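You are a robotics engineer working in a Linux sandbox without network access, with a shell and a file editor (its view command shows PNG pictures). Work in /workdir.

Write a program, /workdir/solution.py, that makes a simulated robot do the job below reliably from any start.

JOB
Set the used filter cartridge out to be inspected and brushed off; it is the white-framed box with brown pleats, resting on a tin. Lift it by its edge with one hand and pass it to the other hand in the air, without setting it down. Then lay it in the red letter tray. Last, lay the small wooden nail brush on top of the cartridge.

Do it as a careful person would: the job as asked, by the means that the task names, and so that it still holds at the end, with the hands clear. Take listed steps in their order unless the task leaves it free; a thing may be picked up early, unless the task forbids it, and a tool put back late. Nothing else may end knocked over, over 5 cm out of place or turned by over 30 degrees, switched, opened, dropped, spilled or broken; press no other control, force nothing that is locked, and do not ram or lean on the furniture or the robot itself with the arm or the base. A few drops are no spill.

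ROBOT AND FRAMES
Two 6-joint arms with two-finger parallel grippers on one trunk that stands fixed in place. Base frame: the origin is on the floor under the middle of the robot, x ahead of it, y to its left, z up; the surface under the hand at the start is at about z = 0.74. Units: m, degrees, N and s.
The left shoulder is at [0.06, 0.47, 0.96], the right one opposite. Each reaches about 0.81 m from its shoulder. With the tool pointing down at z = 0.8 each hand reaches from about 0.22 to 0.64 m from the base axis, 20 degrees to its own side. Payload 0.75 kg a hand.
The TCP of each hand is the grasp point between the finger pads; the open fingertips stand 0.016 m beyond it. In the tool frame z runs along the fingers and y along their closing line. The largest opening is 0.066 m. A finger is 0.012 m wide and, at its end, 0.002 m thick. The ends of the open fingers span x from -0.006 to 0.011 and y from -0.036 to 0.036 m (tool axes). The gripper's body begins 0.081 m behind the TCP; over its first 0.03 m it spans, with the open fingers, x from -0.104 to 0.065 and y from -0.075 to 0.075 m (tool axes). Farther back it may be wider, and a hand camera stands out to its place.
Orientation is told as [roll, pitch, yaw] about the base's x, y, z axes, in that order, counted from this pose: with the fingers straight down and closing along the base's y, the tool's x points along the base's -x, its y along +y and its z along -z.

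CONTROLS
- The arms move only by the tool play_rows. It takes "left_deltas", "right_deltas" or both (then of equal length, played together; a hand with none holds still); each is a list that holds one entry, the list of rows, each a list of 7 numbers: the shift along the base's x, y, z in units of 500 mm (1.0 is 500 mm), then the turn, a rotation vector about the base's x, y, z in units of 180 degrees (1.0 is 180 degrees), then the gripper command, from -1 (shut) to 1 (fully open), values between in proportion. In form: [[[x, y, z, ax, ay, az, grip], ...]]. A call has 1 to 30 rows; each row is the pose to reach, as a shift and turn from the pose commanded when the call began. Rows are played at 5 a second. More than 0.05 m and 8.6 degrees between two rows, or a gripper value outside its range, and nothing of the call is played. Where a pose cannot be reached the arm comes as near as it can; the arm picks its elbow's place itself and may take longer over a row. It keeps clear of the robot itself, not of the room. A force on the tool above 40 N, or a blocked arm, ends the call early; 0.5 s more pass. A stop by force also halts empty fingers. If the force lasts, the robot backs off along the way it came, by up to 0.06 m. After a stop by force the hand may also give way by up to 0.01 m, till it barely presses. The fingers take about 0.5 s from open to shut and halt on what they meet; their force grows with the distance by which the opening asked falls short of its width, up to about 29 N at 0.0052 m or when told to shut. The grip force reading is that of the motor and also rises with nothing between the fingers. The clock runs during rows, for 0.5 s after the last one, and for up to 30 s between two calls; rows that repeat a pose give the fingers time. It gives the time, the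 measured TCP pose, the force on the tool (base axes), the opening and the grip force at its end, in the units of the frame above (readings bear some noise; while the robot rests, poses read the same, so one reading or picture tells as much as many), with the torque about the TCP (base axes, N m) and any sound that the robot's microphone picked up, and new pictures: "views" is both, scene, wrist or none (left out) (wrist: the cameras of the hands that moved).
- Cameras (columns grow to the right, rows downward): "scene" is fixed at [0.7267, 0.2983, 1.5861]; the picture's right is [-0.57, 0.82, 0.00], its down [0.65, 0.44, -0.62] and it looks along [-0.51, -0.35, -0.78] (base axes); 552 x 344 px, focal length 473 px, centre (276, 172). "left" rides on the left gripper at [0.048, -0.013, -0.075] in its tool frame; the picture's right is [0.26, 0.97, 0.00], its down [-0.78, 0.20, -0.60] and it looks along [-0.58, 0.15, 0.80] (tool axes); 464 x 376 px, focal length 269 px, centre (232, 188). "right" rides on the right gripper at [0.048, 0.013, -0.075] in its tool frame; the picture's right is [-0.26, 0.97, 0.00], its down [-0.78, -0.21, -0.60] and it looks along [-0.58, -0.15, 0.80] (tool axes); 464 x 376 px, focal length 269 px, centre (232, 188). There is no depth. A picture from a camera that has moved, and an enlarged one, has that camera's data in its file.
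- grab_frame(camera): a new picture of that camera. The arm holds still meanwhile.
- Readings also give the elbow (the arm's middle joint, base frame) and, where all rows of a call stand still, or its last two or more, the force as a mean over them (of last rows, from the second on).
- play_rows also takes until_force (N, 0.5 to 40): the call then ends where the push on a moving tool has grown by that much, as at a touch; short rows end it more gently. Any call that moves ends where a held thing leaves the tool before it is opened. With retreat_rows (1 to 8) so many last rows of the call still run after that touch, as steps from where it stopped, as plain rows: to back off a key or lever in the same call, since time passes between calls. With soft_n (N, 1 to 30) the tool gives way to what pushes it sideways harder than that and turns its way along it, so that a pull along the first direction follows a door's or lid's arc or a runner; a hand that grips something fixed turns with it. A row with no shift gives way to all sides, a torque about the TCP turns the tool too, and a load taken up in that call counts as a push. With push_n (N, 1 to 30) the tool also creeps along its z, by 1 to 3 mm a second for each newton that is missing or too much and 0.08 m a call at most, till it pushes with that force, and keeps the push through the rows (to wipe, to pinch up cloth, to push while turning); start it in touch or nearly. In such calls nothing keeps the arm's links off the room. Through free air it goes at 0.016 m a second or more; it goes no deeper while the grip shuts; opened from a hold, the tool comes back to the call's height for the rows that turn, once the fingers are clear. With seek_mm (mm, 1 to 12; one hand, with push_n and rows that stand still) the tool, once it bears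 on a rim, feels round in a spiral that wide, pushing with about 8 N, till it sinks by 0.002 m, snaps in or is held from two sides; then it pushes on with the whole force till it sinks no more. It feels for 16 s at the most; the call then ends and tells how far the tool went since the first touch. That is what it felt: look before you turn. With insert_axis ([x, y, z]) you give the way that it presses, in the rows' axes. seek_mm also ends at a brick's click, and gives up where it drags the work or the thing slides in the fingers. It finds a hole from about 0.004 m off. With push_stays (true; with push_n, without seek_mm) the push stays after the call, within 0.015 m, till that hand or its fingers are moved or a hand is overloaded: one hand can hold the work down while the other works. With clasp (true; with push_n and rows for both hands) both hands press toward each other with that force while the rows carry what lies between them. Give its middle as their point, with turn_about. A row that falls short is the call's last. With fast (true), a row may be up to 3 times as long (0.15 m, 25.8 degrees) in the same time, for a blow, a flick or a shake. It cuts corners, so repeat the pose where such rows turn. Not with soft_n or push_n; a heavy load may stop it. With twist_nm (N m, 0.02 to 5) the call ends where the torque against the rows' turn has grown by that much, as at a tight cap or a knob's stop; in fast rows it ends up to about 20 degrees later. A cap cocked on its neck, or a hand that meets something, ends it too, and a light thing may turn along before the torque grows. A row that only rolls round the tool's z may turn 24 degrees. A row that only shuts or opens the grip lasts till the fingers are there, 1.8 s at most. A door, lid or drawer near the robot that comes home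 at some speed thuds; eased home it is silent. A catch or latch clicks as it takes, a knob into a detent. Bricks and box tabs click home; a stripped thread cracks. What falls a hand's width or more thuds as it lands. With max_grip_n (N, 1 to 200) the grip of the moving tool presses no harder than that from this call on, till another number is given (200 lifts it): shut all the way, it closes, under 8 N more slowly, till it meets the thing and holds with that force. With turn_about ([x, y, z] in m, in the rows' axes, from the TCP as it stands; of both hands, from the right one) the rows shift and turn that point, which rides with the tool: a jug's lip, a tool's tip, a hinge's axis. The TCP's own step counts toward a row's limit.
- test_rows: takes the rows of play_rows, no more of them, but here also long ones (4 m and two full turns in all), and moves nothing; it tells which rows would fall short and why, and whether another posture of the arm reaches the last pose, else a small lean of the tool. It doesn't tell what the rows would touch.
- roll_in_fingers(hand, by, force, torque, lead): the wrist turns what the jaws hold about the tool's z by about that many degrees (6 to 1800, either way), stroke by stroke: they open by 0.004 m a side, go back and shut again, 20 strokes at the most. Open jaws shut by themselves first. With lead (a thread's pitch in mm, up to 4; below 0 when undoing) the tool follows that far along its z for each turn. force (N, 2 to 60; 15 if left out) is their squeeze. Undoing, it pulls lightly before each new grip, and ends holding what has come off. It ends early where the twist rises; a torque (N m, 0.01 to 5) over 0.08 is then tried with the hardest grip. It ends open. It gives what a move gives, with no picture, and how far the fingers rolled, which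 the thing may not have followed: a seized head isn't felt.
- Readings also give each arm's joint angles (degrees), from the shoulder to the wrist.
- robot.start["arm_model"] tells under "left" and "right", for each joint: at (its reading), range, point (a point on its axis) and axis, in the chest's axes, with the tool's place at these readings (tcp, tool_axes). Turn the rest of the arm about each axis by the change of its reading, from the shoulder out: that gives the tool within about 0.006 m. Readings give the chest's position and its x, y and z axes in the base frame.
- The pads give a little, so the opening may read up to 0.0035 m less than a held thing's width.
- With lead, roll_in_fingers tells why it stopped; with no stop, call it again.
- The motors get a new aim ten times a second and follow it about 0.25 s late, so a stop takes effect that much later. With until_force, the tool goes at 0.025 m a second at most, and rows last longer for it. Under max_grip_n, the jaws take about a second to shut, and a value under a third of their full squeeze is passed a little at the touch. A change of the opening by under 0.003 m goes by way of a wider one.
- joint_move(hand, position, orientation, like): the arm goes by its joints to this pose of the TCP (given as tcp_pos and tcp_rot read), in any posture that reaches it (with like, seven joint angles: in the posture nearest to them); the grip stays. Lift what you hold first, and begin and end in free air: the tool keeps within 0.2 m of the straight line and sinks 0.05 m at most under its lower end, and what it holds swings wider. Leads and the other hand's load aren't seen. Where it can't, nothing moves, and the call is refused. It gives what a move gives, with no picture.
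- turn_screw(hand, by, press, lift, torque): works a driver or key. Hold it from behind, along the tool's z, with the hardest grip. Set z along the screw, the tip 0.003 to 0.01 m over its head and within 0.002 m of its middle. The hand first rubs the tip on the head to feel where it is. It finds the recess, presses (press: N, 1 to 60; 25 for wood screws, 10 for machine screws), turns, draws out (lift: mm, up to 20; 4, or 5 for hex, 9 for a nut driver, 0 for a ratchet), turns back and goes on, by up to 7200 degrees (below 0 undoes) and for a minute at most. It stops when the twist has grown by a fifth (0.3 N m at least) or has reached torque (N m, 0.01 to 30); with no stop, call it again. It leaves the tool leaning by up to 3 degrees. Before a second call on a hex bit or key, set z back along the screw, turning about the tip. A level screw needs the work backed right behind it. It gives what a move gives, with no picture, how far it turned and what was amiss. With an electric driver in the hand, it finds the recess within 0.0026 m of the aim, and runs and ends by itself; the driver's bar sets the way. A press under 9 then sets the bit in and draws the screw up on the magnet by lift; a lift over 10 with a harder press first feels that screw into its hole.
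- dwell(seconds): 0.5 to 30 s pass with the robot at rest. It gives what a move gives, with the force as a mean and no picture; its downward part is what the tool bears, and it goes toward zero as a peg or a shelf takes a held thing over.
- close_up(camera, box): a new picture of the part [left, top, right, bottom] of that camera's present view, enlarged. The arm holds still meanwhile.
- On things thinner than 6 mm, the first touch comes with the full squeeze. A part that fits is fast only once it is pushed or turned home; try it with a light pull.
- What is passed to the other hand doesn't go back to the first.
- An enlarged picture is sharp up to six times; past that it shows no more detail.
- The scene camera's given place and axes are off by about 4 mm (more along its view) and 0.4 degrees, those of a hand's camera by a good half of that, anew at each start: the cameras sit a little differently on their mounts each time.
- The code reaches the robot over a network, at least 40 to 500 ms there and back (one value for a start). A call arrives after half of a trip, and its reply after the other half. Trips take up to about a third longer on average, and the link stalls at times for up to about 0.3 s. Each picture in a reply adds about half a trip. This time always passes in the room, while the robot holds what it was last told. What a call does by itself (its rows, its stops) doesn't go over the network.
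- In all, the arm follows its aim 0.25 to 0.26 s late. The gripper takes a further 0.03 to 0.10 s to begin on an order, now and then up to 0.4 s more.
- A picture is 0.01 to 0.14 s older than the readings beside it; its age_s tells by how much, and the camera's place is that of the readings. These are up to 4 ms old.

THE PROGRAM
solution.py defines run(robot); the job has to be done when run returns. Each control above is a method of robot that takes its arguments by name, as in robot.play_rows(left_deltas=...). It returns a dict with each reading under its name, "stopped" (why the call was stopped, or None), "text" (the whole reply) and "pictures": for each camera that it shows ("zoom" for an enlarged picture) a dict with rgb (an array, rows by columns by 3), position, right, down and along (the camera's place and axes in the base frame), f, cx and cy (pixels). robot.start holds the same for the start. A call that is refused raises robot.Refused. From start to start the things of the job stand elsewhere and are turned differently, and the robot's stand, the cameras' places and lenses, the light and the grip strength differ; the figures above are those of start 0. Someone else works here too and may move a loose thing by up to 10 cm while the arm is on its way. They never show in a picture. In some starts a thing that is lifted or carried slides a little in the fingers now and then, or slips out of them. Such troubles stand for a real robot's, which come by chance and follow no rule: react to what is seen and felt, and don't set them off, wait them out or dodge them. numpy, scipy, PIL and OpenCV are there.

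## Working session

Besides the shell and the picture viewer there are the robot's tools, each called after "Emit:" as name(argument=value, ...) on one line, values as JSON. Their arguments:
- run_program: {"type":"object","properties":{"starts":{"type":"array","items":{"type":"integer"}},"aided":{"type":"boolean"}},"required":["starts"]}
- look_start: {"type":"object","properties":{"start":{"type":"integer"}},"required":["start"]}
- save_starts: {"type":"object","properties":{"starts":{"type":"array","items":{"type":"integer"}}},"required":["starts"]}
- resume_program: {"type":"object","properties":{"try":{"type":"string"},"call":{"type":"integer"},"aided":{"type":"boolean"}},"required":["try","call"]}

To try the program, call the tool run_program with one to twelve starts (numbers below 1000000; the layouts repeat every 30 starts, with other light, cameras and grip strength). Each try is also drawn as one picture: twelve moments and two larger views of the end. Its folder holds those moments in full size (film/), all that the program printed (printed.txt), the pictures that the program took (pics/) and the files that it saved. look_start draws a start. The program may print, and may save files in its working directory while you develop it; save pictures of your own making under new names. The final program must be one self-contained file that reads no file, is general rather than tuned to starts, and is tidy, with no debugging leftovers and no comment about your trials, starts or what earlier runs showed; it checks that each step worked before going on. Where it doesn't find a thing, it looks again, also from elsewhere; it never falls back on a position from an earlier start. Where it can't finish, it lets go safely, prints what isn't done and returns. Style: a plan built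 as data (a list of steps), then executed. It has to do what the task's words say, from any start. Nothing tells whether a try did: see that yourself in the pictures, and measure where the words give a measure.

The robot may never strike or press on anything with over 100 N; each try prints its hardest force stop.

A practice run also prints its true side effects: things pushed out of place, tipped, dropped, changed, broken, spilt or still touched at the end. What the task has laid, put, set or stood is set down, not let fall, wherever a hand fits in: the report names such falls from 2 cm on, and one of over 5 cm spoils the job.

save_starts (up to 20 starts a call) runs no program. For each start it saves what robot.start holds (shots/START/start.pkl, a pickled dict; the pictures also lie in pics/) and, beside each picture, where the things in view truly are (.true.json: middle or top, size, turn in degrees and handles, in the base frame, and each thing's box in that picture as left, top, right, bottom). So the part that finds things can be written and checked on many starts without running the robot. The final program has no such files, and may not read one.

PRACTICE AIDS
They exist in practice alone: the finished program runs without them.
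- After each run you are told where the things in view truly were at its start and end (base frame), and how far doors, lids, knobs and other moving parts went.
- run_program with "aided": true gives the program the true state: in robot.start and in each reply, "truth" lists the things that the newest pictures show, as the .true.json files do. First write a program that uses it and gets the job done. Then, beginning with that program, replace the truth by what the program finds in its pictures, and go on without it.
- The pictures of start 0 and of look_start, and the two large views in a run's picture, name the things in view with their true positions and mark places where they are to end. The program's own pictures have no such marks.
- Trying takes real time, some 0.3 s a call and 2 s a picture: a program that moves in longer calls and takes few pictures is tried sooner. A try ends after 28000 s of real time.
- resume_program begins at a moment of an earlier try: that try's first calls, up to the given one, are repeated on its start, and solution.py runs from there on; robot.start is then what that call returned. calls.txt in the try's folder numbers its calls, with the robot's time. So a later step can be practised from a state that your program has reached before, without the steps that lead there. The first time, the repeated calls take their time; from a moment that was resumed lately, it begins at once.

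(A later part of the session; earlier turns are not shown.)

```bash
np.set_printoptions(precision=4, suppress=True, linewidth=200)
class _Dbg:
    NAMES = {"cartridge": "used filter cassette", "tray": "letter tray", "brush": "nail brush"}
    def wrap(self, robot):
        self.known, self.moves, self.n, self.robot, self.t = {}, [], 0, robot, 0
        dbg = self
        class W:
            start, Refused = robot.start, robot.Refused
            def __getattr__(s, name):
                def call(**kw):
                    r = getattr(robot, name)(**kw); dbg.n += 1; dbg.take(r); return r
                return call
        self.take(robot.start)
        _pickle.dump(robot.start.get("arm_model"), open("model.pkl", "wb"))
        return W()
    def take(self, r):
        self.t = r.get("time", self.t)
        for t in r.get("truth", []): self.known[t["name"]] = t
    def say(self, *a): print("%3d %5.1f" % (self.n, self.t), *a)
    def truth(self, name):
        t = self.known.get(self.NAMES[name])
        return t and Pose(np.array(t["centre"]) - (0.032 * UP if name == "tray" else 0), turn(UP, t["yaw"] + (0 if name == "brush" else 90)))
    def ts(self, name):
        t = self.known.get(self.NAMES[name]); return "| %s %s y%s t%s z%s" % (name[:4], t["centre"], t["yaw"], t["tilt"], t["foot_top_z"]) if t else ""
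    def move(self, arm):
        s = arm.job.state
        extra = [l for l in s["text"].split("\n") if not l.startswith(("left_", "right_", "chest", "time", "left joints", "right joints"))]
        if extra: self.say("TEXT", arm.side, extra)
        f = np.linalg.norm(s[arm.side + "_contact_force"])
        if f > 24: self.say("FORCE", arm.side, s[arm.side + "_contact_force"])
        self.moves.append(dict(n=self.n, side=arm.side, aim=(arm.aim.p, arm.aim.R), tcp=(arm.tcp.p, arm.tcp.R), q=s[arm.side + "_joint angles"], F=s[arm.side + "_contact_force"], opening=arm.opening, t=self.t))
        _pickle.dump(self.moves, open("moves.pkl", "wb"))
    def save(self, tag, view):
        im = np.ascontiguousarray(view.picture["rgb"][..., ::-1]).copy()
        for points, polygon in view.marks:
            cv2.polylines(im, [np.round(np.clip(polygon, -2000, 2000) * 16).astype(np.int32)], True, (0, 255, 0), 1, cv2.LINE_AA, 4)
            for q in points: im[int(np.clip(round(q[1]), 0, im.shape[0] - 1)), int(np.clip(round(q[0]), 0, im.shape[1] - 1))] = (0, 255, 255)
        for l in getattr(view, "lines", None) or []: cv2.line(im, *[tuple(np.round(np.clip(p, -2000, 2000) * 16).astype(int).tolist()) for p in l], (255, 0, 255), 1, cv2.LINE_AA, 4)
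        cv2.putText(im, "%d %s" % (self.n, tag), (3, im.shape[0] - 8), 0, 0.6, (0, 255, 255), 2)
        cv2.imwrite("d%03d.jpg" % self.n, im)
    def keep(self, **kw):
        _pickle.dump(dict(kw, known=dict(self.known)), open("k%03d.pkl" % self.n, "wb"))
    def see(self, tag, view, pose, share, name, arm=None):
        self.save(tag, view); T = self.truth(name)
        if pose is None: return self.say(tag, "none", self.ts(name))
        self.say(tag, "p", pose.p.round(3), "yaw %.0f tilt %.0f share %.2f" % (pose.yaw(), pose.tilt(), share), "err %s" % ((pose.p - T.p) * 1000).round() if T else "", "in tool %s" % (arm.tcp.inv()(pose.p) * 1000).round() if arm else "")
    def rel(self, tag, view, tray, cart, share):
        self.save(tag, view)
        if tray is None or cart is None: return self.say(tag, "none")
        r = tray.inv() @ cart; T, C = self.truth("tray"), self.truth("cartridge"); more = ""
        if T and C:
            T = T @ Pose(R=turn(UP, 180 * round((tray.yaw() - T.yaw()) / 180))); more = "err %s" % ((r.p - T.inv()(C.p)) * 1000).round()
        self.say(tag, "rel", (r.p * 1000).round(), "yaw %.1f tilt %.1f share %.2f" % (wrapped(r.yaw(), 180), r.tilt(), share), more, self.ts("cartridge"))
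    def face(self, tag, view, face, seen, arm):
        self.save(tag, view)
        if not tag.startswith("lean"): self.keep(tag=tag, face=(face.p, face.R), side=arm.side, tcp=(arm.tcp.p, arm.tcp.R), fingers=bool(view.hidden.any()))
        if seen is None: return self.say(tag, arm.side[0], "none %.2f" % view.merit)
        d = face.inv() @ seen
        self.say(tag, arm.side[0], "m%.2f" % view.merit, "d", (d.p * 1000).round(1), np.degrees(Pose().rotvec_to(d)).round(1), "tcp", (seen.inv()(arm.tcp.p) * 1000).round(1))
    def note(self, tag, arm, look=False):
        if "truth" in self.robot.start:
            r = self.robot.grab_frame(camera="scene"); self.n += 1; self.take(r)
            if look: self.save(tag, View(r["pictures"]["scene"]))
        s = arm.job.state
        self.say(tag, arm.side[0], arm.tcp.p.round(3), s[arm.side + "_tcp_rot"], "o", arm.opening, "g", s[arm.side + "_grip_force"], self.ts("brush" if "brush" in tag else "cartridge"))
DBG = _Dbg()
E
cat > build.py <<'E'
import sys,glob,re
src=''.join(open(f).read() for f in sorted(glob.glob('src/[0-9]_*.py')))
if len(sys.argv)>1 and sys.argv[1]=='final':
    src=''.join(l for l in src.splitlines(True) if not l.rstrip().endswith('# dbg'))
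else: src+=open('src/dbg.py').read()
compile(src,'solution.py','exec')
open('solution.py','w').write(src)
E
python3 build.py; cat > t5.py <<'E'
from data import *
import time
from mont import mont
exec(open('solution.py').read())
for s in range(40):
    d,T=load(s); V=View(d['pictures']['scene']); t0=time.time()
    c,q=find_cartridge(V,.85,False); t,r=find_tray(V,False); b,u=find_brush(V,.74,False); B=T['nail brush']
    V2=View(d['pictures']['right'],'right'); b2,u2=find_brush(V2,.74,True)
    f=lambda b,u: '%s %4.0f %.2f'%(((b.p-B['centre'])*1000).round(),wrapped(b.yaw()-B['yaw'],180),u) if b else 'none'
    print(s,'%.2f %.2f'%(q,r),f(b,u),'|',f(b2,u2),'%.1f'%(time.time()-t0))
E
python3 t5.py
```

```text
0 0.88 0.94 [  2. -11.   0.]   -1 0.83 | none 1.1
1 0.73 0.67 [13. 18. -0.]    3 0.47 | [  2. -32.   5.]   -4 0.66 0.9
2 0.62 0.90 [-6.  2. -0.]   -0 0.94 | [-2. 18. -7.]    0 0.99 0.9
3 0.98 0.68 [4. 4. 0.]   -3 1.04 | [35.  3. -4.]    1 1.00 0.9
4 0.59 0.84 [ 3. -0. -0.]    2 0.86 | [-13.  19.  11.]    1 0.79 0.9
5 0.97 0.76 [-1. 15.  0.]    1 0.98 | [ 7. 19.  8.]   -1 0.80 1.0
6 0.85 0.81 [5. 6. 0.]   -0 1.01 | [-27.   7.   2.]   -1 0.99 0.9
7 0.95 0.77 [-10.  -3.  -0.]   -0 1.00 | [-5.  9.  4.]   -1 0.99 0.9
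8 0.57 0.73 [-9.  2. -0.]    2 0.98 | none 0.9
9 0.72 0.81 [ 3. -1.  0.]   -1 1.00 | [-8.  5. 24.]   -2 0.80 1.0
10 0.97 0.82 [-1.  4.  0.]   -4 1.02 | [10. -1.  5.]    4 1.01 1.2
11 0.89 0.54 [ 3. -2. -0.]    4 0.65 | [11.  3. 30.]   -3 0.72 1.3
12 0.75 0.84 [ 2.  3. -0.]   -0 0.98 | [-13.   9.  18.]    1 0.49 0.9
13 0.96 0.82 [-7. 11. -0.]   -1 1.00 | [-3. -2.  6.]    0 0.75 0.8
14 0.74 0.75 [13.  6. -0.]    4 1.00 | none 0.9
15 0.95 0.84 [-1.  5.  0.]   -1 1.01 | none 0.8
16 0.63 0.81 [ 7. -2. -0.]   -0 0.99 | [ 9. 19. -3.]    3 0.73 0.9
17 0.86 0.83 [-10.   3.  -0.]    0 0.99 | [-20.  20.  11.]   -4 0.75 0.9
18 0.92 0.82 [ 0.  6. -0.]    1 0.98 | [-5. -2. 23.]   -1 0.66 0.9
19 0.57 0.83 [  5. -10.  -0.]   -1 0.98 | [ 18. -21.  13.]    2 1.00 0.9
20 0.57 0.72 [ 3. 12. -0.]   -2 0.96 | [8. 2. 9.]    2 1.00 0.9
21 0.72 0.65 [ 7. 12.  0.]    3 0.99 | none 0.9
22 0.82 0.69 [  3. -15.  -0.]    1 0.63 | [  3. -10. -11.]    0 0.97 0.9
23 0.94 0.77 [-3.  2. -0.]    2 0.99 | [20.  1.  6.]    3 0.57 1.0
24 0.86 0.84 [-0.  6.  0.]    0 1.01 | none 0.9
25 0.87 0.83 [ -1. -10.   0.]    2 1.02 | [-4. -5. 23.]    4 0.72 1.0
26 0.61 0.86 [-8. 10. -0.]   -2 0.92 | none 0.9
27 0.92 0.68 [ 4.  4. -0.]    1 0.99 | [-29. -13.  -2.]  -50 0.27 0.9
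28 0.79 0.67 [-2.  1. -0.]    4 0.99 | none 0.9
29 0.94 0.85 [9. 3. 0.]   -3 1.03 | [ 1. -1. 10.]    0 0.78 1.0
30 0.87 0.75 [1. 4. 0.]   -2 1.02 | [ 22. -12.  -1.]    7 0.72 1.2
31 0.00 0.68 [5. 1. 0.]   -1 0.99 | [ 331. -189.   -0.]  -15 0.24 1.2
32 0.59 0.62 [10.  4.  0.]    2 1.00 | none 1.1
33 0.76 0.68 [12. 11.  0.]   -3 1.02 | [37. 15. -2.]    2 1.00 1.1
34 0.57 0.83 [ 1. -0. -0.]   -1 0.99 | [-16.  19.  20.]   -2 0.72 0.9
35 0.87 0.82 [11.  2.  0.]    1 1.01 | [ 3. 13.  9.]   -1 0.83 0.9
36 0.98 0.73 [ 5. -8.  0.]   -0 0.89 | [-19.   6.  -5.]   -1 1.00 0.9
37 0.71 0.77 [ 1. -5. -0.]    1 0.98 | [-7.  7.  2.]   -0 1.00 1.0
38 0.54 0.34 [ 3. 33. -0.]    1 0.82 | [-37. -14.  -0.]    2 1.00 0.9
39 0.91 0.64 [ 6. -8.  0.]    2 0.99 | [ -5. -11.   9.]   -3 1.00 0.9
```

```bash
cd /workdir && ls && cat build.py && wc -l src/*.py && cat src/1_geometry.py src/2_seeing.py
```

```text
build.py
data.py
dev
kin.py
mont.py
ov.py
pics
rel.py
runs
shots
solution.py
src
start0
t1.py
t2.py
t3.py
t4.py
t5.py
tab.py
v
import sys,glob,re
src=''.join(open(f).read() for f in sorted(glob.glob('src/[0-9]_*.py')))
if len(sys.argv)>1 and sys.argv[1]=='final':
    src=''.join(l for l in src.splitlines(True) if not l.rstrip().endswith('# dbg'))
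else: src+=open('src/dbg.py').read()
compile(src,'solution.py','exec')
open('solution.py','w').write(src)
  125 src/1_geometry.py
  313 src/2_seeing.py
   64 src/3_moving.py
  308 src/4_job.py
   69 src/dbg.py
  879 total
"""Pass the filter cartridge from the left hand to the right, lay it in the tray, and lay the brush on it.

The arms are soft and their readings are a few degrees off, so each grasp and each set-down is
steered by what a hand camera sees just before it.
"""
from collections import namedtuple

import cv2
import numpy as np
from scipy.optimize import least_squares
from scipy.spatial.transform import Rotation as Rot

UP = np.array([0.0, 0.0, 1.0])
TABLE_Z = 0.74
WORK_AREA = (0.1, 0.85, -0.7, 0.7)

# Sizes of the things. Each one's x axis runs along its length.
TIN_HEIGHT = 0.11
CARTRIDGE_HALF = np.array([0.110, 0.085, 0.020])
TRAY_HALF = np.array([0.1725, 0.1275])
TRAY_HEIGHT = 0.065
TRAY_FLOOR = 0.004
TRAY_WALL = 0.005
BRUSH_HALF = np.array([0.0475, 0.018, 0.017])

FINGER_TIP = 0.016
FULL_OPENING = 0.066
GRIP_DEPTH = 0.038


class Failed(Exception):
    """A step could not be done."""


# ---------------------------------------------------------------- geometry

def turn(axis, degrees):
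    return Rot.from_rotvec(np.radians(degrees) * np.asarray(axis, float)).as_matrix()


def wrapped(angle, period):
    return (angle + period / 2) % period - period / 2


class Pose:
    """A place p with axes R. Calling it takes points from its own frame to the outer one."""

    def __init__(self, p=(0, 0, 0), R=np.eye(3)):
        self.p, self.R = np.array(p, float), np.array(R, float)

    def __matmul__(self, other):
        return Pose(self.p + self.R @ other.p, self.R @ other.R)

    def __call__(self, points):
        return np.asarray(points, float) @ self.R.T + self.p

    def inv(self):
        return Pose(-self.R.T @ self.p, self.R.T)

    def moved(self, shift, rotvec=(0, 0, 0)):
        return Pose(self.p + shift, Rot.from_rotvec(rotvec).as_matrix() @ self.R)

    def rotvec_to(self, other):
        return Rot.from_matrix(other.R @ self.R.T).as_rotvec()

    def yaw(self):
        return np.degrees(np.arctan2(self.R[1, 0], self.R[0, 0]))

    def tilt(self):
        return np.degrees(np.arccos(np.clip(self.R[2, 2], -1, 1)))

    def levelled(self, z):
        return Pose([*self.p[:2], z], turn(UP, self.yaw()))


def side_axes(side, heading=0.0, dip=0.0):
    """Tool axes with one jaw above the other, pointing along heading and dip degrees below level."""
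    R = turn(UP, heading) @ turn((0, 1, 0), dip)
    z, y = R[:, 0], R[:, 2] if side == "right" else -R[:, 2]
    return np.c_[np.cross(y, z), y, z]


def down_axes(heading=0.0, lean=0.0):
    """Tool axes pointing down, or leaning out along heading, with the jaws closing across heading."""
    return turn(UP, heading) @ turn((0, 1, 0), -lean) @ np.diag([-1.0, 1.0, -1.0])


Edge = namedtuple("Edge", "frame depth half_length")


def edge_towards(cartridge, heading):
    """The side met along heading. Its frame is at the middle of that face, x inwards and z up."""
    way = turn(UP, heading)[:, 0]
    k = max(range(4), key=lambda k: (cartridge.R @ turn(UP, 90 * k))[:, 0] @ way)
    half_depth, half_length = CARTRIDGE_HALF[k % 2], CARTRIDGE_HALF[1 - k % 2]
    return Edge(Pose(R=turn(UP, 90 * k)) @ Pose([-half_depth, 0, 0]), 2 * half_depth, half_length)


def jaws_at(side, depth, above=0.0):
    """The tool in an edge's frame, with its fingertips `depth` past the face."""
    return Pose([depth - FINGER_TIP, 0, above], side_axes(side))


def rounded(a, b, radius, z):
    return np.array([(sx * (a - radius + radius * np.cos(t)), sy * (b - radius + radius * np.sin(t)), z)
                     for sx in (-1, 1) for sy in (-1, 1) for t in np.radians([0, 30, 60, 90])])


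def hull(points):
    points = np.asarray(points, float)
    return points[cv2.convexHull(points.astype(np.float32), returnPoints=False).ravel()]


def sides(polygon):
    """Run, outward normal and length of each side of a convex polygon."""
    run = np.roll(polygon, -1, axis=0) - polygon
    length = np.maximum(np.linalg.norm(run, axis=1), 1e-9)
    normal = np.c_[run[:, 1], -run[:, 0]] / length[:, None]
    normal *= np.sign(np.sum(normal * (polygon - polygon.mean(axis=0)), axis=1))[:, None]
    return run, normal, length


def outside_by(polygon, points):
    normal = sides(polygon)[1]
    return (points @ normal.T - np.sum(normal * polygon, axis=1)).max(axis=1)


# ---------------------------------------------------------------- seeing

# Where the open fingers stand in the left hand's picture; the right hand's is its mirror image.
OPEN_FINGERS = ([(-5, 98), (151, 95), (153, 137), (20, 380), (-5, 380)],
                [(318, 141), (470, 202), (470, 380), (336, 380), (301, 170)])
TRAY_POINTS = np.r_[rounded(*TRAY_HALF, 0.012, TRAY_HEIGHT), rounded(*(TRAY_HALF - 0.003), 0.012, 0.0)]
WOOD_POINTS = np.concatenate([rounded(*(BRUSH_HALF[:2] - inset), 0.012 - inset, z)
                              for inset, z in ((0.002, 0.001), (0.0, 0.004), (0.0, 0.014), (0.002, 0.017))])
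BORDER_STEP = 2.0


class View:
    """A white-balanced picture and its camera."""

    def __init__(self, picture, fingers_of=None):
        axes = np.array([picture["right"], picture["down"], picture["along"]], float).T
        self.pose = Pose(picture["position"], Rot.from_matrix(axes).as_matrix())
        self.f = picture["f"]
        self.centre = np.array([picture["cx"], picture["cy"]]) - 0.5
        smooth = cv2.GaussianBlur(np.asarray(picture["rgb"], np.float32) / 255, (0, 0), 0.7)
        self.picture, self.marks = picture, []  # dbg
        self.grey = smooth.mean(axis=2)
        self.white = float(np.percentile(self.grey, 95))
        low, high = smooth.min(axis=2), smooth.max(axis=2)
        pale = (self.grey > np.percentile(self.grey, 60)) & (low > 0.7 * high) & (high < 0.98)
        cast = np.median(smooth[pale], axis=0) if pale.sum() > 500 else np.ones(3, np.float32)
        self.colour = smooth * (cast.mean() / cast)
        hue, self.sat, val = cv2.split(cv2.cvtColor(self.colour, cv2.COLOR_RGB2HSV))
        self.hue, self.val = wrapped(hue, 360), val / max(self.white, 0.05)
        self.hidden = np.zeros(self.grey.shape, bool)
        for finger in OPEN_FINGERS if fingers_of else ():
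            self.hidden |= self.fill(np.array(finger))
        if fingers_of == "right":
            self.hidden = self.hidden[:, ::-1]

    def project(self, points):
        q = self.pose.inv()(points)
        return self.centre + self.f * q[..., :2] / np.maximum(q[..., 2:], 1e-3)

    def on_plane(self, pixels, z):
        rays = np.c_[(pixels - self.centre) / self.f, np.ones(len(pixels))] @ self.pose.R.T
        return self.pose.p + rays * (z - self.pose.p[2]) / np.minimum(rays[:, 2:], -1e-3)

    def pixels_per_metre(self, point):
        return self.f / np.linalg.norm(point - self.pose.p)

    def sample(self, image, pixels):
        grid = np.clip(pixels, -1e4, 1e4).astype(np.float32).reshape(len(pixels), -1, 2)
        return cv2.remap(image.astype(np.float32), grid, None, cv2.INTER_LINEAR).reshape(pixels.shape[:-1])

    def fill(self, polygon):
        mask = np.zeros(self.grey.shape, np.uint8)
        cv2.fillConvexPoly(mask, np.round(np.clip(polygon, -1e4, 1e4)).astype(np.int32), 1)
        return mask > 0

    def hue_within(self, low, high):
        return (self.hue > low) & (self.hue < high) & ~self.hidden

    def pleats(self):
        return self.hue_within(28, 58) & (self.sat > 0.3) & (self.val < 0.62) & (self.sat * self.val > 0.05)

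    def red(self):
        return self.hue_within(-20, 15) & (self.sat > 0.35) & (self.val > 0.15)

    def wood(self, least_value):
        return self.hue_within(22, 56) & (self.sat > 0.25) & (self.sat < 0.8) & (self.val > least_value)


def blobs(mask, least):
    count, labels, stats, _ = cv2.connectedComponentsWithStats(mask.astype(np.uint8), connectivity=4)
    return [labels == k for k in range(1, count) if stats[k, cv2.CC_STAT_AREA] >= least]


def opened(mask):
    return cv2.morphologyEx(mask.astype(np.uint8), cv2.MORPH_OPEN, np.ones((3, 3), np.uint8)) > 0


def grown(mask, by):
    return cv2.distanceTransform((~mask).astype(np.uint8), cv2.DIST_L2, 3) <= by


def pixels_of(mask):
    return np.argwhere(mask)[:, ::-1].astype(float)


def border(view, region, beyond):
    """Points on the region's convex outline that have pixels of the mask `beyond` just outside them."""
    corners = hull(pixels_of(region))
    polygon = hull(np.concatenate([corners + shift for shift in ((0.25, 0), (-0.25, 0), (0, 0.25), (0, -0.25))]))
    run, normal, length = sides(polygon)
    ends = np.cumsum(length)
    at = np.arange(0, ends[-1], BORDER_STEP)
    k = np.searchsorted(ends, at, side="right")
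    points = polygon[k] + run[k] * (1 - (ends[k] - at) / length[k])[:, None]
    clear = np.max([view.sample(beyond, points + out * normal[k]) for out in (1.5, 2.5, 3.5)], axis=0) > 0.5
    return points[clear & (view.sample(~view.hidden, points + 3 * normal[k]) > 0.9)]


def fit_outline(view, points, outline, prior, shift_sd, turn_sd, start=None, pivot=Pose()):
    """The pose whose outline runs through the points, and the share of that outline which they cover.

    The sds say how far it may be from the prior, in the axes of `pivot` on the thing.
    """
    if len(points) < 15:
        return None, 0.0
    sd = np.r_[np.broadcast_to(shift_sd, 3), np.radians(np.broadcast_to(turn_sd, 3))]
    base, back = prior @ pivot, pivot.inv()

    def pose_of(x):
        return base @ Pose().moved(x[:3] * sd[:3], x[3:] * sd[3:]) @ back

    def residual(x, scale):
        off = outside_by(outline(view, pose_of(x)), points) / scale
        return np.r_[0.5 * scale * np.sign(off) * np.sqrt(np.log1p(off ** 2)), x]

    x = np.r_[base.R.T @ ((start or prior).p - prior.p), 0, 0, 0] / sd
    for scale in (10.0, 3.0, 1.0):
        x = least_squares(residual, x, args=(scale,), max_nfev=20, ftol=1e-5).x
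    polygon = outline(view, pose_of(x))
    on_it = np.abs(outside_by(polygon, points)) < 2.0
    view.marks.append((points, polygon))  # dbg
    return pose_of(x), BORDER_STEP * on_it.sum() / sides(polygon)[2].sum()


def best_of(fits):
    return max(fits, key=lambda fit: fit[1], default=(None, 0.0))


def search_plane(view, mask, z, half, band):
    """The level rectangle at height z with most of the mask in it and least in a band round it."""
    cell = 0.005
    xs, ys = np.arange(*WORK_AREA[:2], cell), np.arange(*WORK_AREA[2:], cell)
    grid = np.stack([*np.meshgrid(xs, ys, indexing="ij"), np.full((len(xs), len(ys)), z)], -1)
    plan = view.sample(mask, view.project(grid))
    n = int((np.hypot(*half) + 1.5 * band) / cell)
    offsets = cell * np.stack(np.meshgrid(*[np.arange(-n, n + 1)] * 2, indexing="ij"), -1)
    fits = []
    for yaw in range(-90, 90, 5):
        beyond = (np.abs(offsets @ turn(UP, yaw)[:2, :2]) - half).max(axis=-1)
        inner, ring = beyond < 0, (beyond > cell) & (beyond < band)
        kernel = (inner / inner.sum() - ring / ring.sum()).astype(np.float32)
        match = cv2.filter2D(plan, -1, kernel, borderType=cv2.BORDER_CONSTANT)
        k = np.unravel_index(match.argmax(), match.shape)
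        fits.append((Pose(grid[k], turn(UP, yaw)), match[k]))
    return best_of(fits)


def pleat_outline(view, pose):
    """Near walls hide the pleats up to their rim; at the far walls the ridges, a little lower, show."""
    x, y, _ = pose.inv()(view.pose.p)
    corners = np.array([[-1, -1, 1], [1, -1, 1], [1, 1, 1], [-1, 1, 1]])
    rim, ridges = np.array([0.107, 0.082, 0.020]), np.array([0.105, 0.082, 0.0175])
    size = np.where(np.array([y < -rim[1], x > rim[0], y > rim[1], x < -rim[0]])[:, None], rim, ridges)
    starts, ends = (np.c_[view.project(pose(c * size)), np.ones(4)] for c in (corners, np.roll(corners, -1, axis=0)))
    lines = np.cross(starts, ends)
    meet = np.cross(lines, np.roll(lines, 1, axis=0))
    return meet[:, :2] / np.where(np.abs(meet[:, 2:]) < 1e-9, 1e-9, meet[:, 2:])


def fit_cartridge(view, prior, reach, shift_sd, turn_sd, pivot=None):
    """The cartridge within `reach` of the prior, from the outline of its pleats."""
    expected = pleat_outline(view, prior)
    shown = view.fill(expected) & ~view.hidden
    scale = view.pixels_per_metre(prior.p)
    fits = []
    for blob in blobs(opened(view.pleats()), max(30, 0.2 * shown.sum())):
        middle = pixels_of(blob).mean(axis=0)
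        shade = np.median(view.grey[blob])
        frame, fringe = (view.grey > 1.25 * shade + 0.04) & (view.sat < 0.33), grown(blob, 4)
        if outside_by(expected, middle[None])[0] > reach * scale or not (fringe & frame).any():
            continue
        dark = (view.grey > 0.7 * shade) & (view.grey < (shade + np.median(view.grey[fringe & frame])) / 2)
        region = blob | (fringe & dark & view.hue_within(25, 65) & (view.sat > 0.45 * np.median(view.sat[blob])))
        start = prior
        if pivot is None and shown.any():
            start = prior.moved(view.pose.R[:, :2] @ (middle - pixels_of(shown).mean(axis=0)) / scale)
        fits.append(fit_outline(view, border(view, region, frame), pleat_outline, prior, shift_sd, turn_sd,
                                start, pivot or Pose()))
    return best_of(fits)


def find_cartridge(view, base_z, loose):
    """The cartridge lying level on something at base_z. `loose` is for a camera of uncertain pose."""
    pose, match = search_plane(view, view.pleats(), base_z + 0.038, CARTRIDGE_HALF[:2] - 0.003, 0.03)
    if match < 0.3:
        return None, 0.0
    prior = pose.levelled(base_z + CARTRIDGE_HALF[2])
    return fit_cartridge(view, prior, 0.02, *(((0.04, 0.04, 0.02), (5, 5, 10)) if loose else
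                                              ((0.03, 0.03, 0.002), (0.3, 0.3, 10))))


def tray_outline(view, pose):
    return hull(view.project(pose(TRAY_POINTS)))


def fit_tray(view, prior, reach, shift_sd, turn_sd):
    red = view.red()
    expected = view.fill(tray_outline(view, prior))
    near = grown(expected, reach * view.pixels_per_metre(prior.p))
    parts = [blob for blob in blobs(red, max(30, 0.005 * expected.sum())) if near[blob].mean() > 0.8]
    if not parts:
        return None, 0.0
    region = np.any(parts, axis=0)
    points = border(view, region, ~red)
    if len(points):
        points = points[view.sample(grown(region, 2), points) > 0.5]
    return fit_outline(view, points, tray_outline, prior, shift_sd, turn_sd)


def find_tray(view, loose):
    pose, match = search_plane(view, view.red(), TABLE_Z + TRAY_HEIGHT / 2, TRAY_HALF + 0.012, 0.04)
    if match < 0.2:
        return None, 0.0
    return fit_tray(view, pose.levelled(TABLE_Z), 0.06, *(((0.05, 0.05, 0.02), (5, 5, 15)) if loose else
                                                          ((0.05, 0.05, 0.002), (0.3, 0.3, 15))))


def wood_outline(view, pose):
    return hull(view.project(pose(WOOD_POINTS)))


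def find_brush(view, base_z, loose, least_value=0.35):
    """The brush standing on something at base_z, from the outline of its wooden back."""
    wood = view.wood(least_value)
    fits = []
    for blob in blobs(opened(wood), 40):
        spots = view.on_plane(hull(pixels_of(blob)), base_z + 0.028)[:, :2]
        middle, size, angle = cv2.minAreaRect(spots.astype(np.float32))
        within = WORK_AREA[0] < middle[0] < WORK_AREA[1] and WORK_AREA[2] < middle[1] < WORK_AREA[3]
        if not (within and 0.055 < max(size) < 0.15 and 0.012 < min(size) < 0.075):
            continue
        prior = Pose([*middle, base_z + BRUSH_HALF[2]], turn(UP, angle + (90 if size[1] > size[0] else 0)))
        points = border(view, blob, ~wood & ~view.red())
        sds = ((0.03, 0.03, 0.015), (3, 3, 15)) if loose else ((0.02, 0.02, 0.002), (0.5, 0.5, 15))
        pose, share = fit_outline(view, points, wood_outline, prior, *sds)
        if pose and abs(pose.p[2] - prior.p[2]) < 0.035:
            fits.append((pose, share))
    return best_of(fits)


def face_lines(view, face, half_length, reach):
    """The lower and upper edge of a side face as two picture points each, and how clear they are.

    The picture is unrolled onto the face. The edges are two long lines, the cartridge's thickness
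    apart, with nothing between them but the pale frame and its label.
    """
    dz = 0.0004
    ts, zs = np.arange(0.008 - half_length, half_length - 0.008, 0.001), np.arange(-0.024 - reach, 0.024 + reach, dz)
    t, z = np.meshgrid(ts, zs)
    pixels = view.project(face(np.stack([0 * t, t, z], -1)))
    skip = view.hidden
    blue = blobs(opened((np.abs(view.hue + 150) < 30) & (view.sat > 0.45) & (view.val > 0.08)), 600)
    if blue:
        skip = skip | grown(view.fill(hull(pixels_of(max(blue, key=np.sum)))), 3)
    usable = cv2.erode((view.sample(~skip, pixels) > 0.99).astype(np.uint8), np.ones((5, 5), np.uint8), borderValue=0)
    if usable.any(axis=0).sum() < 30:
        return None, 0.0
    shades = cv2.blur(np.stack([view.sample(np.log(view.colour[..., c] + 0.03), pixels) for c in range(3)], -1), (5, 1))
    shades += 1.5 * (shades - shades.mean(axis=2, keepdims=True))
    step = np.linalg.norm(np.roll(shades, 2, axis=0) - np.roll(shades, -2, axis=0), axis=2)
    crest = step / (cv2.dilate(step, np.ones((7, 1), np.uint8)) + 1e-6)
    evidence = np.clip((step - 0.04) / 0.12, 0, 1) * crest ** 2 * usable

    span = ts[usable.any(axis=0)][[0, -1]]
    slopes = np.arange(-0.2, 0.2, 0.005)
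    columns = np.indices(t.shape, np.float32)[1]
    rows = [((z + slope * (t - span.mean()) - zs[0]) / dz).astype(np.float32) for slope in slopes]

    def summed(image):
        return np.array([cv2.remap(image.astype(np.float32), columns, r, cv2.INTER_LINEAR).sum(axis=1) for r in rows])

    count = summed(usable)
    score = summed(evidence) / (count + 15)
    pale = (summed(view.sample((view.sat < 0.3) & (view.val > 0.12), pixels) * usable) + 1) / (count + 1)
    peaks = np.argwhere((score == cv2.dilate(score, np.ones((5, 7), np.uint8))) & (score > 0.25))
    lines = sorted(map(tuple, peaks), key=lambda line: -score[line])[:25]
    pairs = []
    for low in lines:
        for high in lines:
            if 0.03 < (high[1] - low[1]) * dz < 0.053 and abs(slopes[high[0]] - slopes[low[0]]) < 0.07:
                between = np.arange(low[1] + 6, high[1] - 6)
                fan = np.round(np.interp(between, (low[1], high[1]), (low[0], high[0]))).astype(int)
                plain = (1 - score[fan, between].max()) * pale[fan, between].mean()
                pairs.append(((low, high), np.sqrt(score[low] * score[high]) * plain))
    pair, merit = best_of(pairs)
    if pair is None:
        return None, 0.0
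    return [view.project(face(np.c_[[0, 0], span, zs[k] + slopes[i] * (span - span.mean())])) for i, k in pair], merit


def fit_face(view, face, half_length, reach, yaw_sd):
    """A side face's distance, height, roll and yaw from its two long edges, or None."""
    lines, merit = face_lines(view, face, half_length, reach)
    view.merit, view.lines = merit, lines  # dbg
    if merit < 0.2:
        return None
    sd = np.array([0.02, 0.03, 0.15, np.radians(yaw_sd)])

    def pose_of(x):
        out, up, roll, yaw = x * sd
        return face @ Pose().moved([out, 0, up], [roll, 0, yaw])

    def residual(x):
        pose, off = pose_of(x), []
        rim = 0.003 if pose.inv()(view.pose.p)[2] > CARTRIDGE_HALF[2] else 0.0
        for points, inset, z in zip(lines, (0.0, rim), (-CARTRIDGE_HALF[2], CARTRIDGE_HALF[2])):
            a, b = view.project(pose([[inset, -0.04, z], [inset, 0.04, z]]))
            off += list((points - a) @ [a[1] - b[1], b[0] - a[0]] / np.linalg.norm(b - a))
        return np.r_[off, x]

    return pose_of(least_squares(residual, np.zeros(4)).x)
```

```bash
cd /workdir && cat src/3_moving.py src/dbg.py
```

```text
# ---------------------------------------------------------------- moving

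class Arm:
    def __init__(self, job, side):
        self.job, self.side = job, side
        self.aim, self.grip = self.tcp, 1.0
        self.camera = self.tcp.inv() @ View(job.state["pictures"][side]).pose

    @property
    def tcp(self):
        R = Rot.from_euler("xyz", self.job.state[self.side + "_tcp_rot"], degrees=True).as_matrix()
        return Pose(self.job.state[self.side + "_tcp_pos"], R @ down_axes())

    @property
    def opening(self):
        return self.job.state[self.side + "_opening"]

    def play(self, *poses, grip=None, step=0.035, turn_step=7.0, rest=1):
        """Command a path through the poses, the grip changing evenly along it. False if it was cut short."""
        path, last = [], self.aim
        for pose in poses:
            shift, rotvec = pose.p - last.p, last.rotvec_to(pose)
            n = int(np.ceil(max(1, np.linalg.norm(shift) / step, np.degrees(np.linalg.norm(rotvec)) / turn_step)))
            path += [last.moved(shift * k / n, rotvec * k / n) for k in range(1, n + 1)]
            last = pose
        grips = np.linspace(self.grip, self.grip if grip is None else grip, len(path) + 1)[1:]
        todo = list(zip(path, grips)) + [(last, grips[-1])] * rest
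        while todo:
            batch, todo = todo[:30], todo[30:]
            rows = [[*((pose.p - self.aim.p) / 0.5), *(self.aim.rotvec_to(pose) / np.pi), g] for pose, g in batch]
            self.job.state = self.job.robot.play_rows(**{self.side + "_deltas": [np.array(rows).tolist()]})
            self.aim, self.grip = batch[-1]
            DBG.move(self)  # dbg
            if self.job.state["stopped"] or "out of reach" in self.job.state["text"]:
                self.aim = self.tcp
                return False
        return True

    def steer(self, *poses, **how):
        """Like play, but allowing for how far the soft joints now trail their command."""
        tcp = self.tcp
        lag = self.aim.p - tcp.p, tcp.rotvec_to(self.aim)
        return self.play(*[pose.moved(*lag) for pose in poses], **how)

    def reach(self, pose, within=0.002, tries=4, **how):
        """Steer until the readings are at the pose."""
        for _ in range(tries):
            if not self.steer(pose, **how):
                return False
            if np.linalg.norm(self.tcp.p - pose.p) < within:
                break
        return True

    def set_grip(self, grip, rows=1, rest=3):
        self.play(*[self.aim] * rows, grip=grip, rest=rest)

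    def look_at(self, point, axes, distance):
        self.play(Pose(point - axes @ self.camera([0, 0, distance]), axes))
        return self.view()

    def view(self, fingers=True):
        return View(self.job.picture(self.side), self.side if fingers else None)


import pickle as _pickle
np.set_printoptions(precision=4, suppress=True, linewidth=200)
class _Dbg:
    NAMES = {"cartridge": "used filter cassette", "tray": "letter tray", "brush": "nail brush"}
    def wrap(self, robot):
        self.known, self.moves, self.n, self.robot, self.t = {}, [], 0, robot, 0
        dbg = self
        class W:
            start, Refused = robot.start, robot.Refused
            def __getattr__(s, name):
                def call(**kw):
                    r = getattr(robot, name)(**kw); dbg.n += 1; dbg.take(r); return r
                return call
        self.take(robot.start)
        _pickle.dump(robot.start.get("arm_model"), open("model.pkl", "wb"))
        return W()
    def take(self, r):
        self.t = r.get("time", self.t)
        for t in r.get("truth", []): self.known[t["name"]] = t
    def say(self, *a): print("%3d %5.1f" % (self.n, self.t), *a)
    def truth(self, name):
        t = self.known.get(self.NAMES[name])
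        return t and Pose(np.array(t["centre"]) - (0.032 * UP if name == "tray" else 0), turn(UP, t["yaw"] + (0 if name == "brush" else 90)))
    def ts(self, name):
        t = self.known.get(self.NAMES[name]); return "| %s %s y%s t%s z%s" % (name[:4], t["centre"], t["yaw"], t["tilt"], t["foot_top_z"]) if t else ""
    def move(self, arm):
        s = arm.job.state
        extra = [l for l in s["text"].split("\n") if not l.startswith(("left_", "right_", "chest", "time", "left joints", "right joints"))]
        if extra: self.say("TEXT", arm.side, extra)
        f = np.linalg.norm(s[arm.side + "_contact_force"])
        if f > 24: self.say("FORCE", arm.side, s[arm.side + "_contact_force"])
        self.moves.append(dict(n=self.n, side=arm.side, aim=(arm.aim.p, arm.aim.R), tcp=(arm.tcp.p, arm.tcp.R), q=s[arm.side + "_joint angles"], F=s[arm.side + "_contact_force"], opening=arm.opening, t=self.t))
        _pickle.dump(self.moves, open("moves.pkl", "wb"))
    def save(self, tag, view):
        im = np.ascontiguousarray(view.picture["rgb"][..., ::-1]).copy()
        for points, polygon in view.marks:
            cv2.polylines(im, [np.round(np.clip(polygon, -2000, 2000) * 16).astype(np.int32)], True, (0, 255, 0), 1, cv2.LINE_AA, 4)
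            for q in points: im[int(np.clip(round(q[1]), 0, im.shape[0] - 1)), int(np.clip(round(q[0]), 0, im.shape[1] - 1))] = (0, 255, 255)
        for l in getattr(view, "lines", None) or []: cv2.line(im, *[tuple(np.round(np.clip(p, -2000, 2000) * 16).astype(int).tolist()) for p in l], (255, 0, 255), 1, cv2.LINE_AA, 4)
        cv2.putText(im, "%d %s" % (self.n, tag), (3, im.shape[0] - 8), 0, 0.6, (0, 255, 255), 2)
        cv2.imwrite("d%03d.jpg" % self.n, im)
    def keep(self, **kw):
        _pickle.dump(dict(kw, known=dict(self.known)), open("k%03d.pkl" % self.n, "wb"))
    def see(self, tag, view, pose, share, name, arm=None):
        self.save(tag, view); T = self.truth(name)
        if pose is None: return self.say(tag, "none", self.ts(name))
        self.say(tag, "p", pose.p.round(3), "yaw %.0f tilt %.0f share %.2f" % (pose.yaw(), pose.tilt(), share), "err %s" % ((pose.p - T.p) * 1000).round() if T else "", "in tool %s" % (arm.tcp.inv()(pose.p) * 1000).round() if arm else "")
    def rel(self, tag, view, tray, cart, share):
        self.save(tag, view)
        if tray is None or cart is None: return self.say(tag, "none")
        r = tray.inv() @ cart; T, C = self.truth("tray"), self.truth("cartridge"); more = ""
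        if T and C:
            T = T @ Pose(R=turn(UP, 180 * round((tray.yaw() - T.yaw()) / 180))); more = "err %s" % ((r.p - T.inv()(C.p)) * 1000).round()
        self.say(tag, "rel", (r.p * 1000).round(), "yaw %.1f tilt %.1f share %.2f" % (wrapped(r.yaw(), 180), r.tilt(), share), more, self.ts("cartridge"))
    def face(self, tag, view, face, seen, arm):
        self.save(tag, view)
        if not tag.startswith("lean"): self.keep(tag=tag, face=(face.p, face.R), side=arm.side, tcp=(arm.tcp.p, arm.tcp.R), fingers=bool(view.hidden.any()))
        if seen is None: return self.say(tag, arm.side[0], "none %.2f" % view.merit)
        d = face.inv() @ seen
        self.say(tag, arm.side[0], "m%.2f" % view.merit, "d", (d.p * 1000).round(1), np.degrees(Pose().rotvec_to(d)).round(1), "tcp", (seen.inv()(arm.tcp.p) * 1000).round(1))
    def note(self, tag, arm, look=False):
        if "truth" in self.robot.start:
            r = self.robot.grab_frame(camera="scene"); self.n += 1; self.take(r)
            if look: self.save(tag, View(r["pictures"]["scene"]))
        s = arm.job.state
        self.say(tag, arm.side[0], arm.tcp.p.round(3), s[arm.side + "_tcp_rot"], "o", arm.opening, "g", s[arm.side + "_grip_force"], self.ts("brush" if "brush" in tag else "cartridge"))
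DBG = _Dbg()
```

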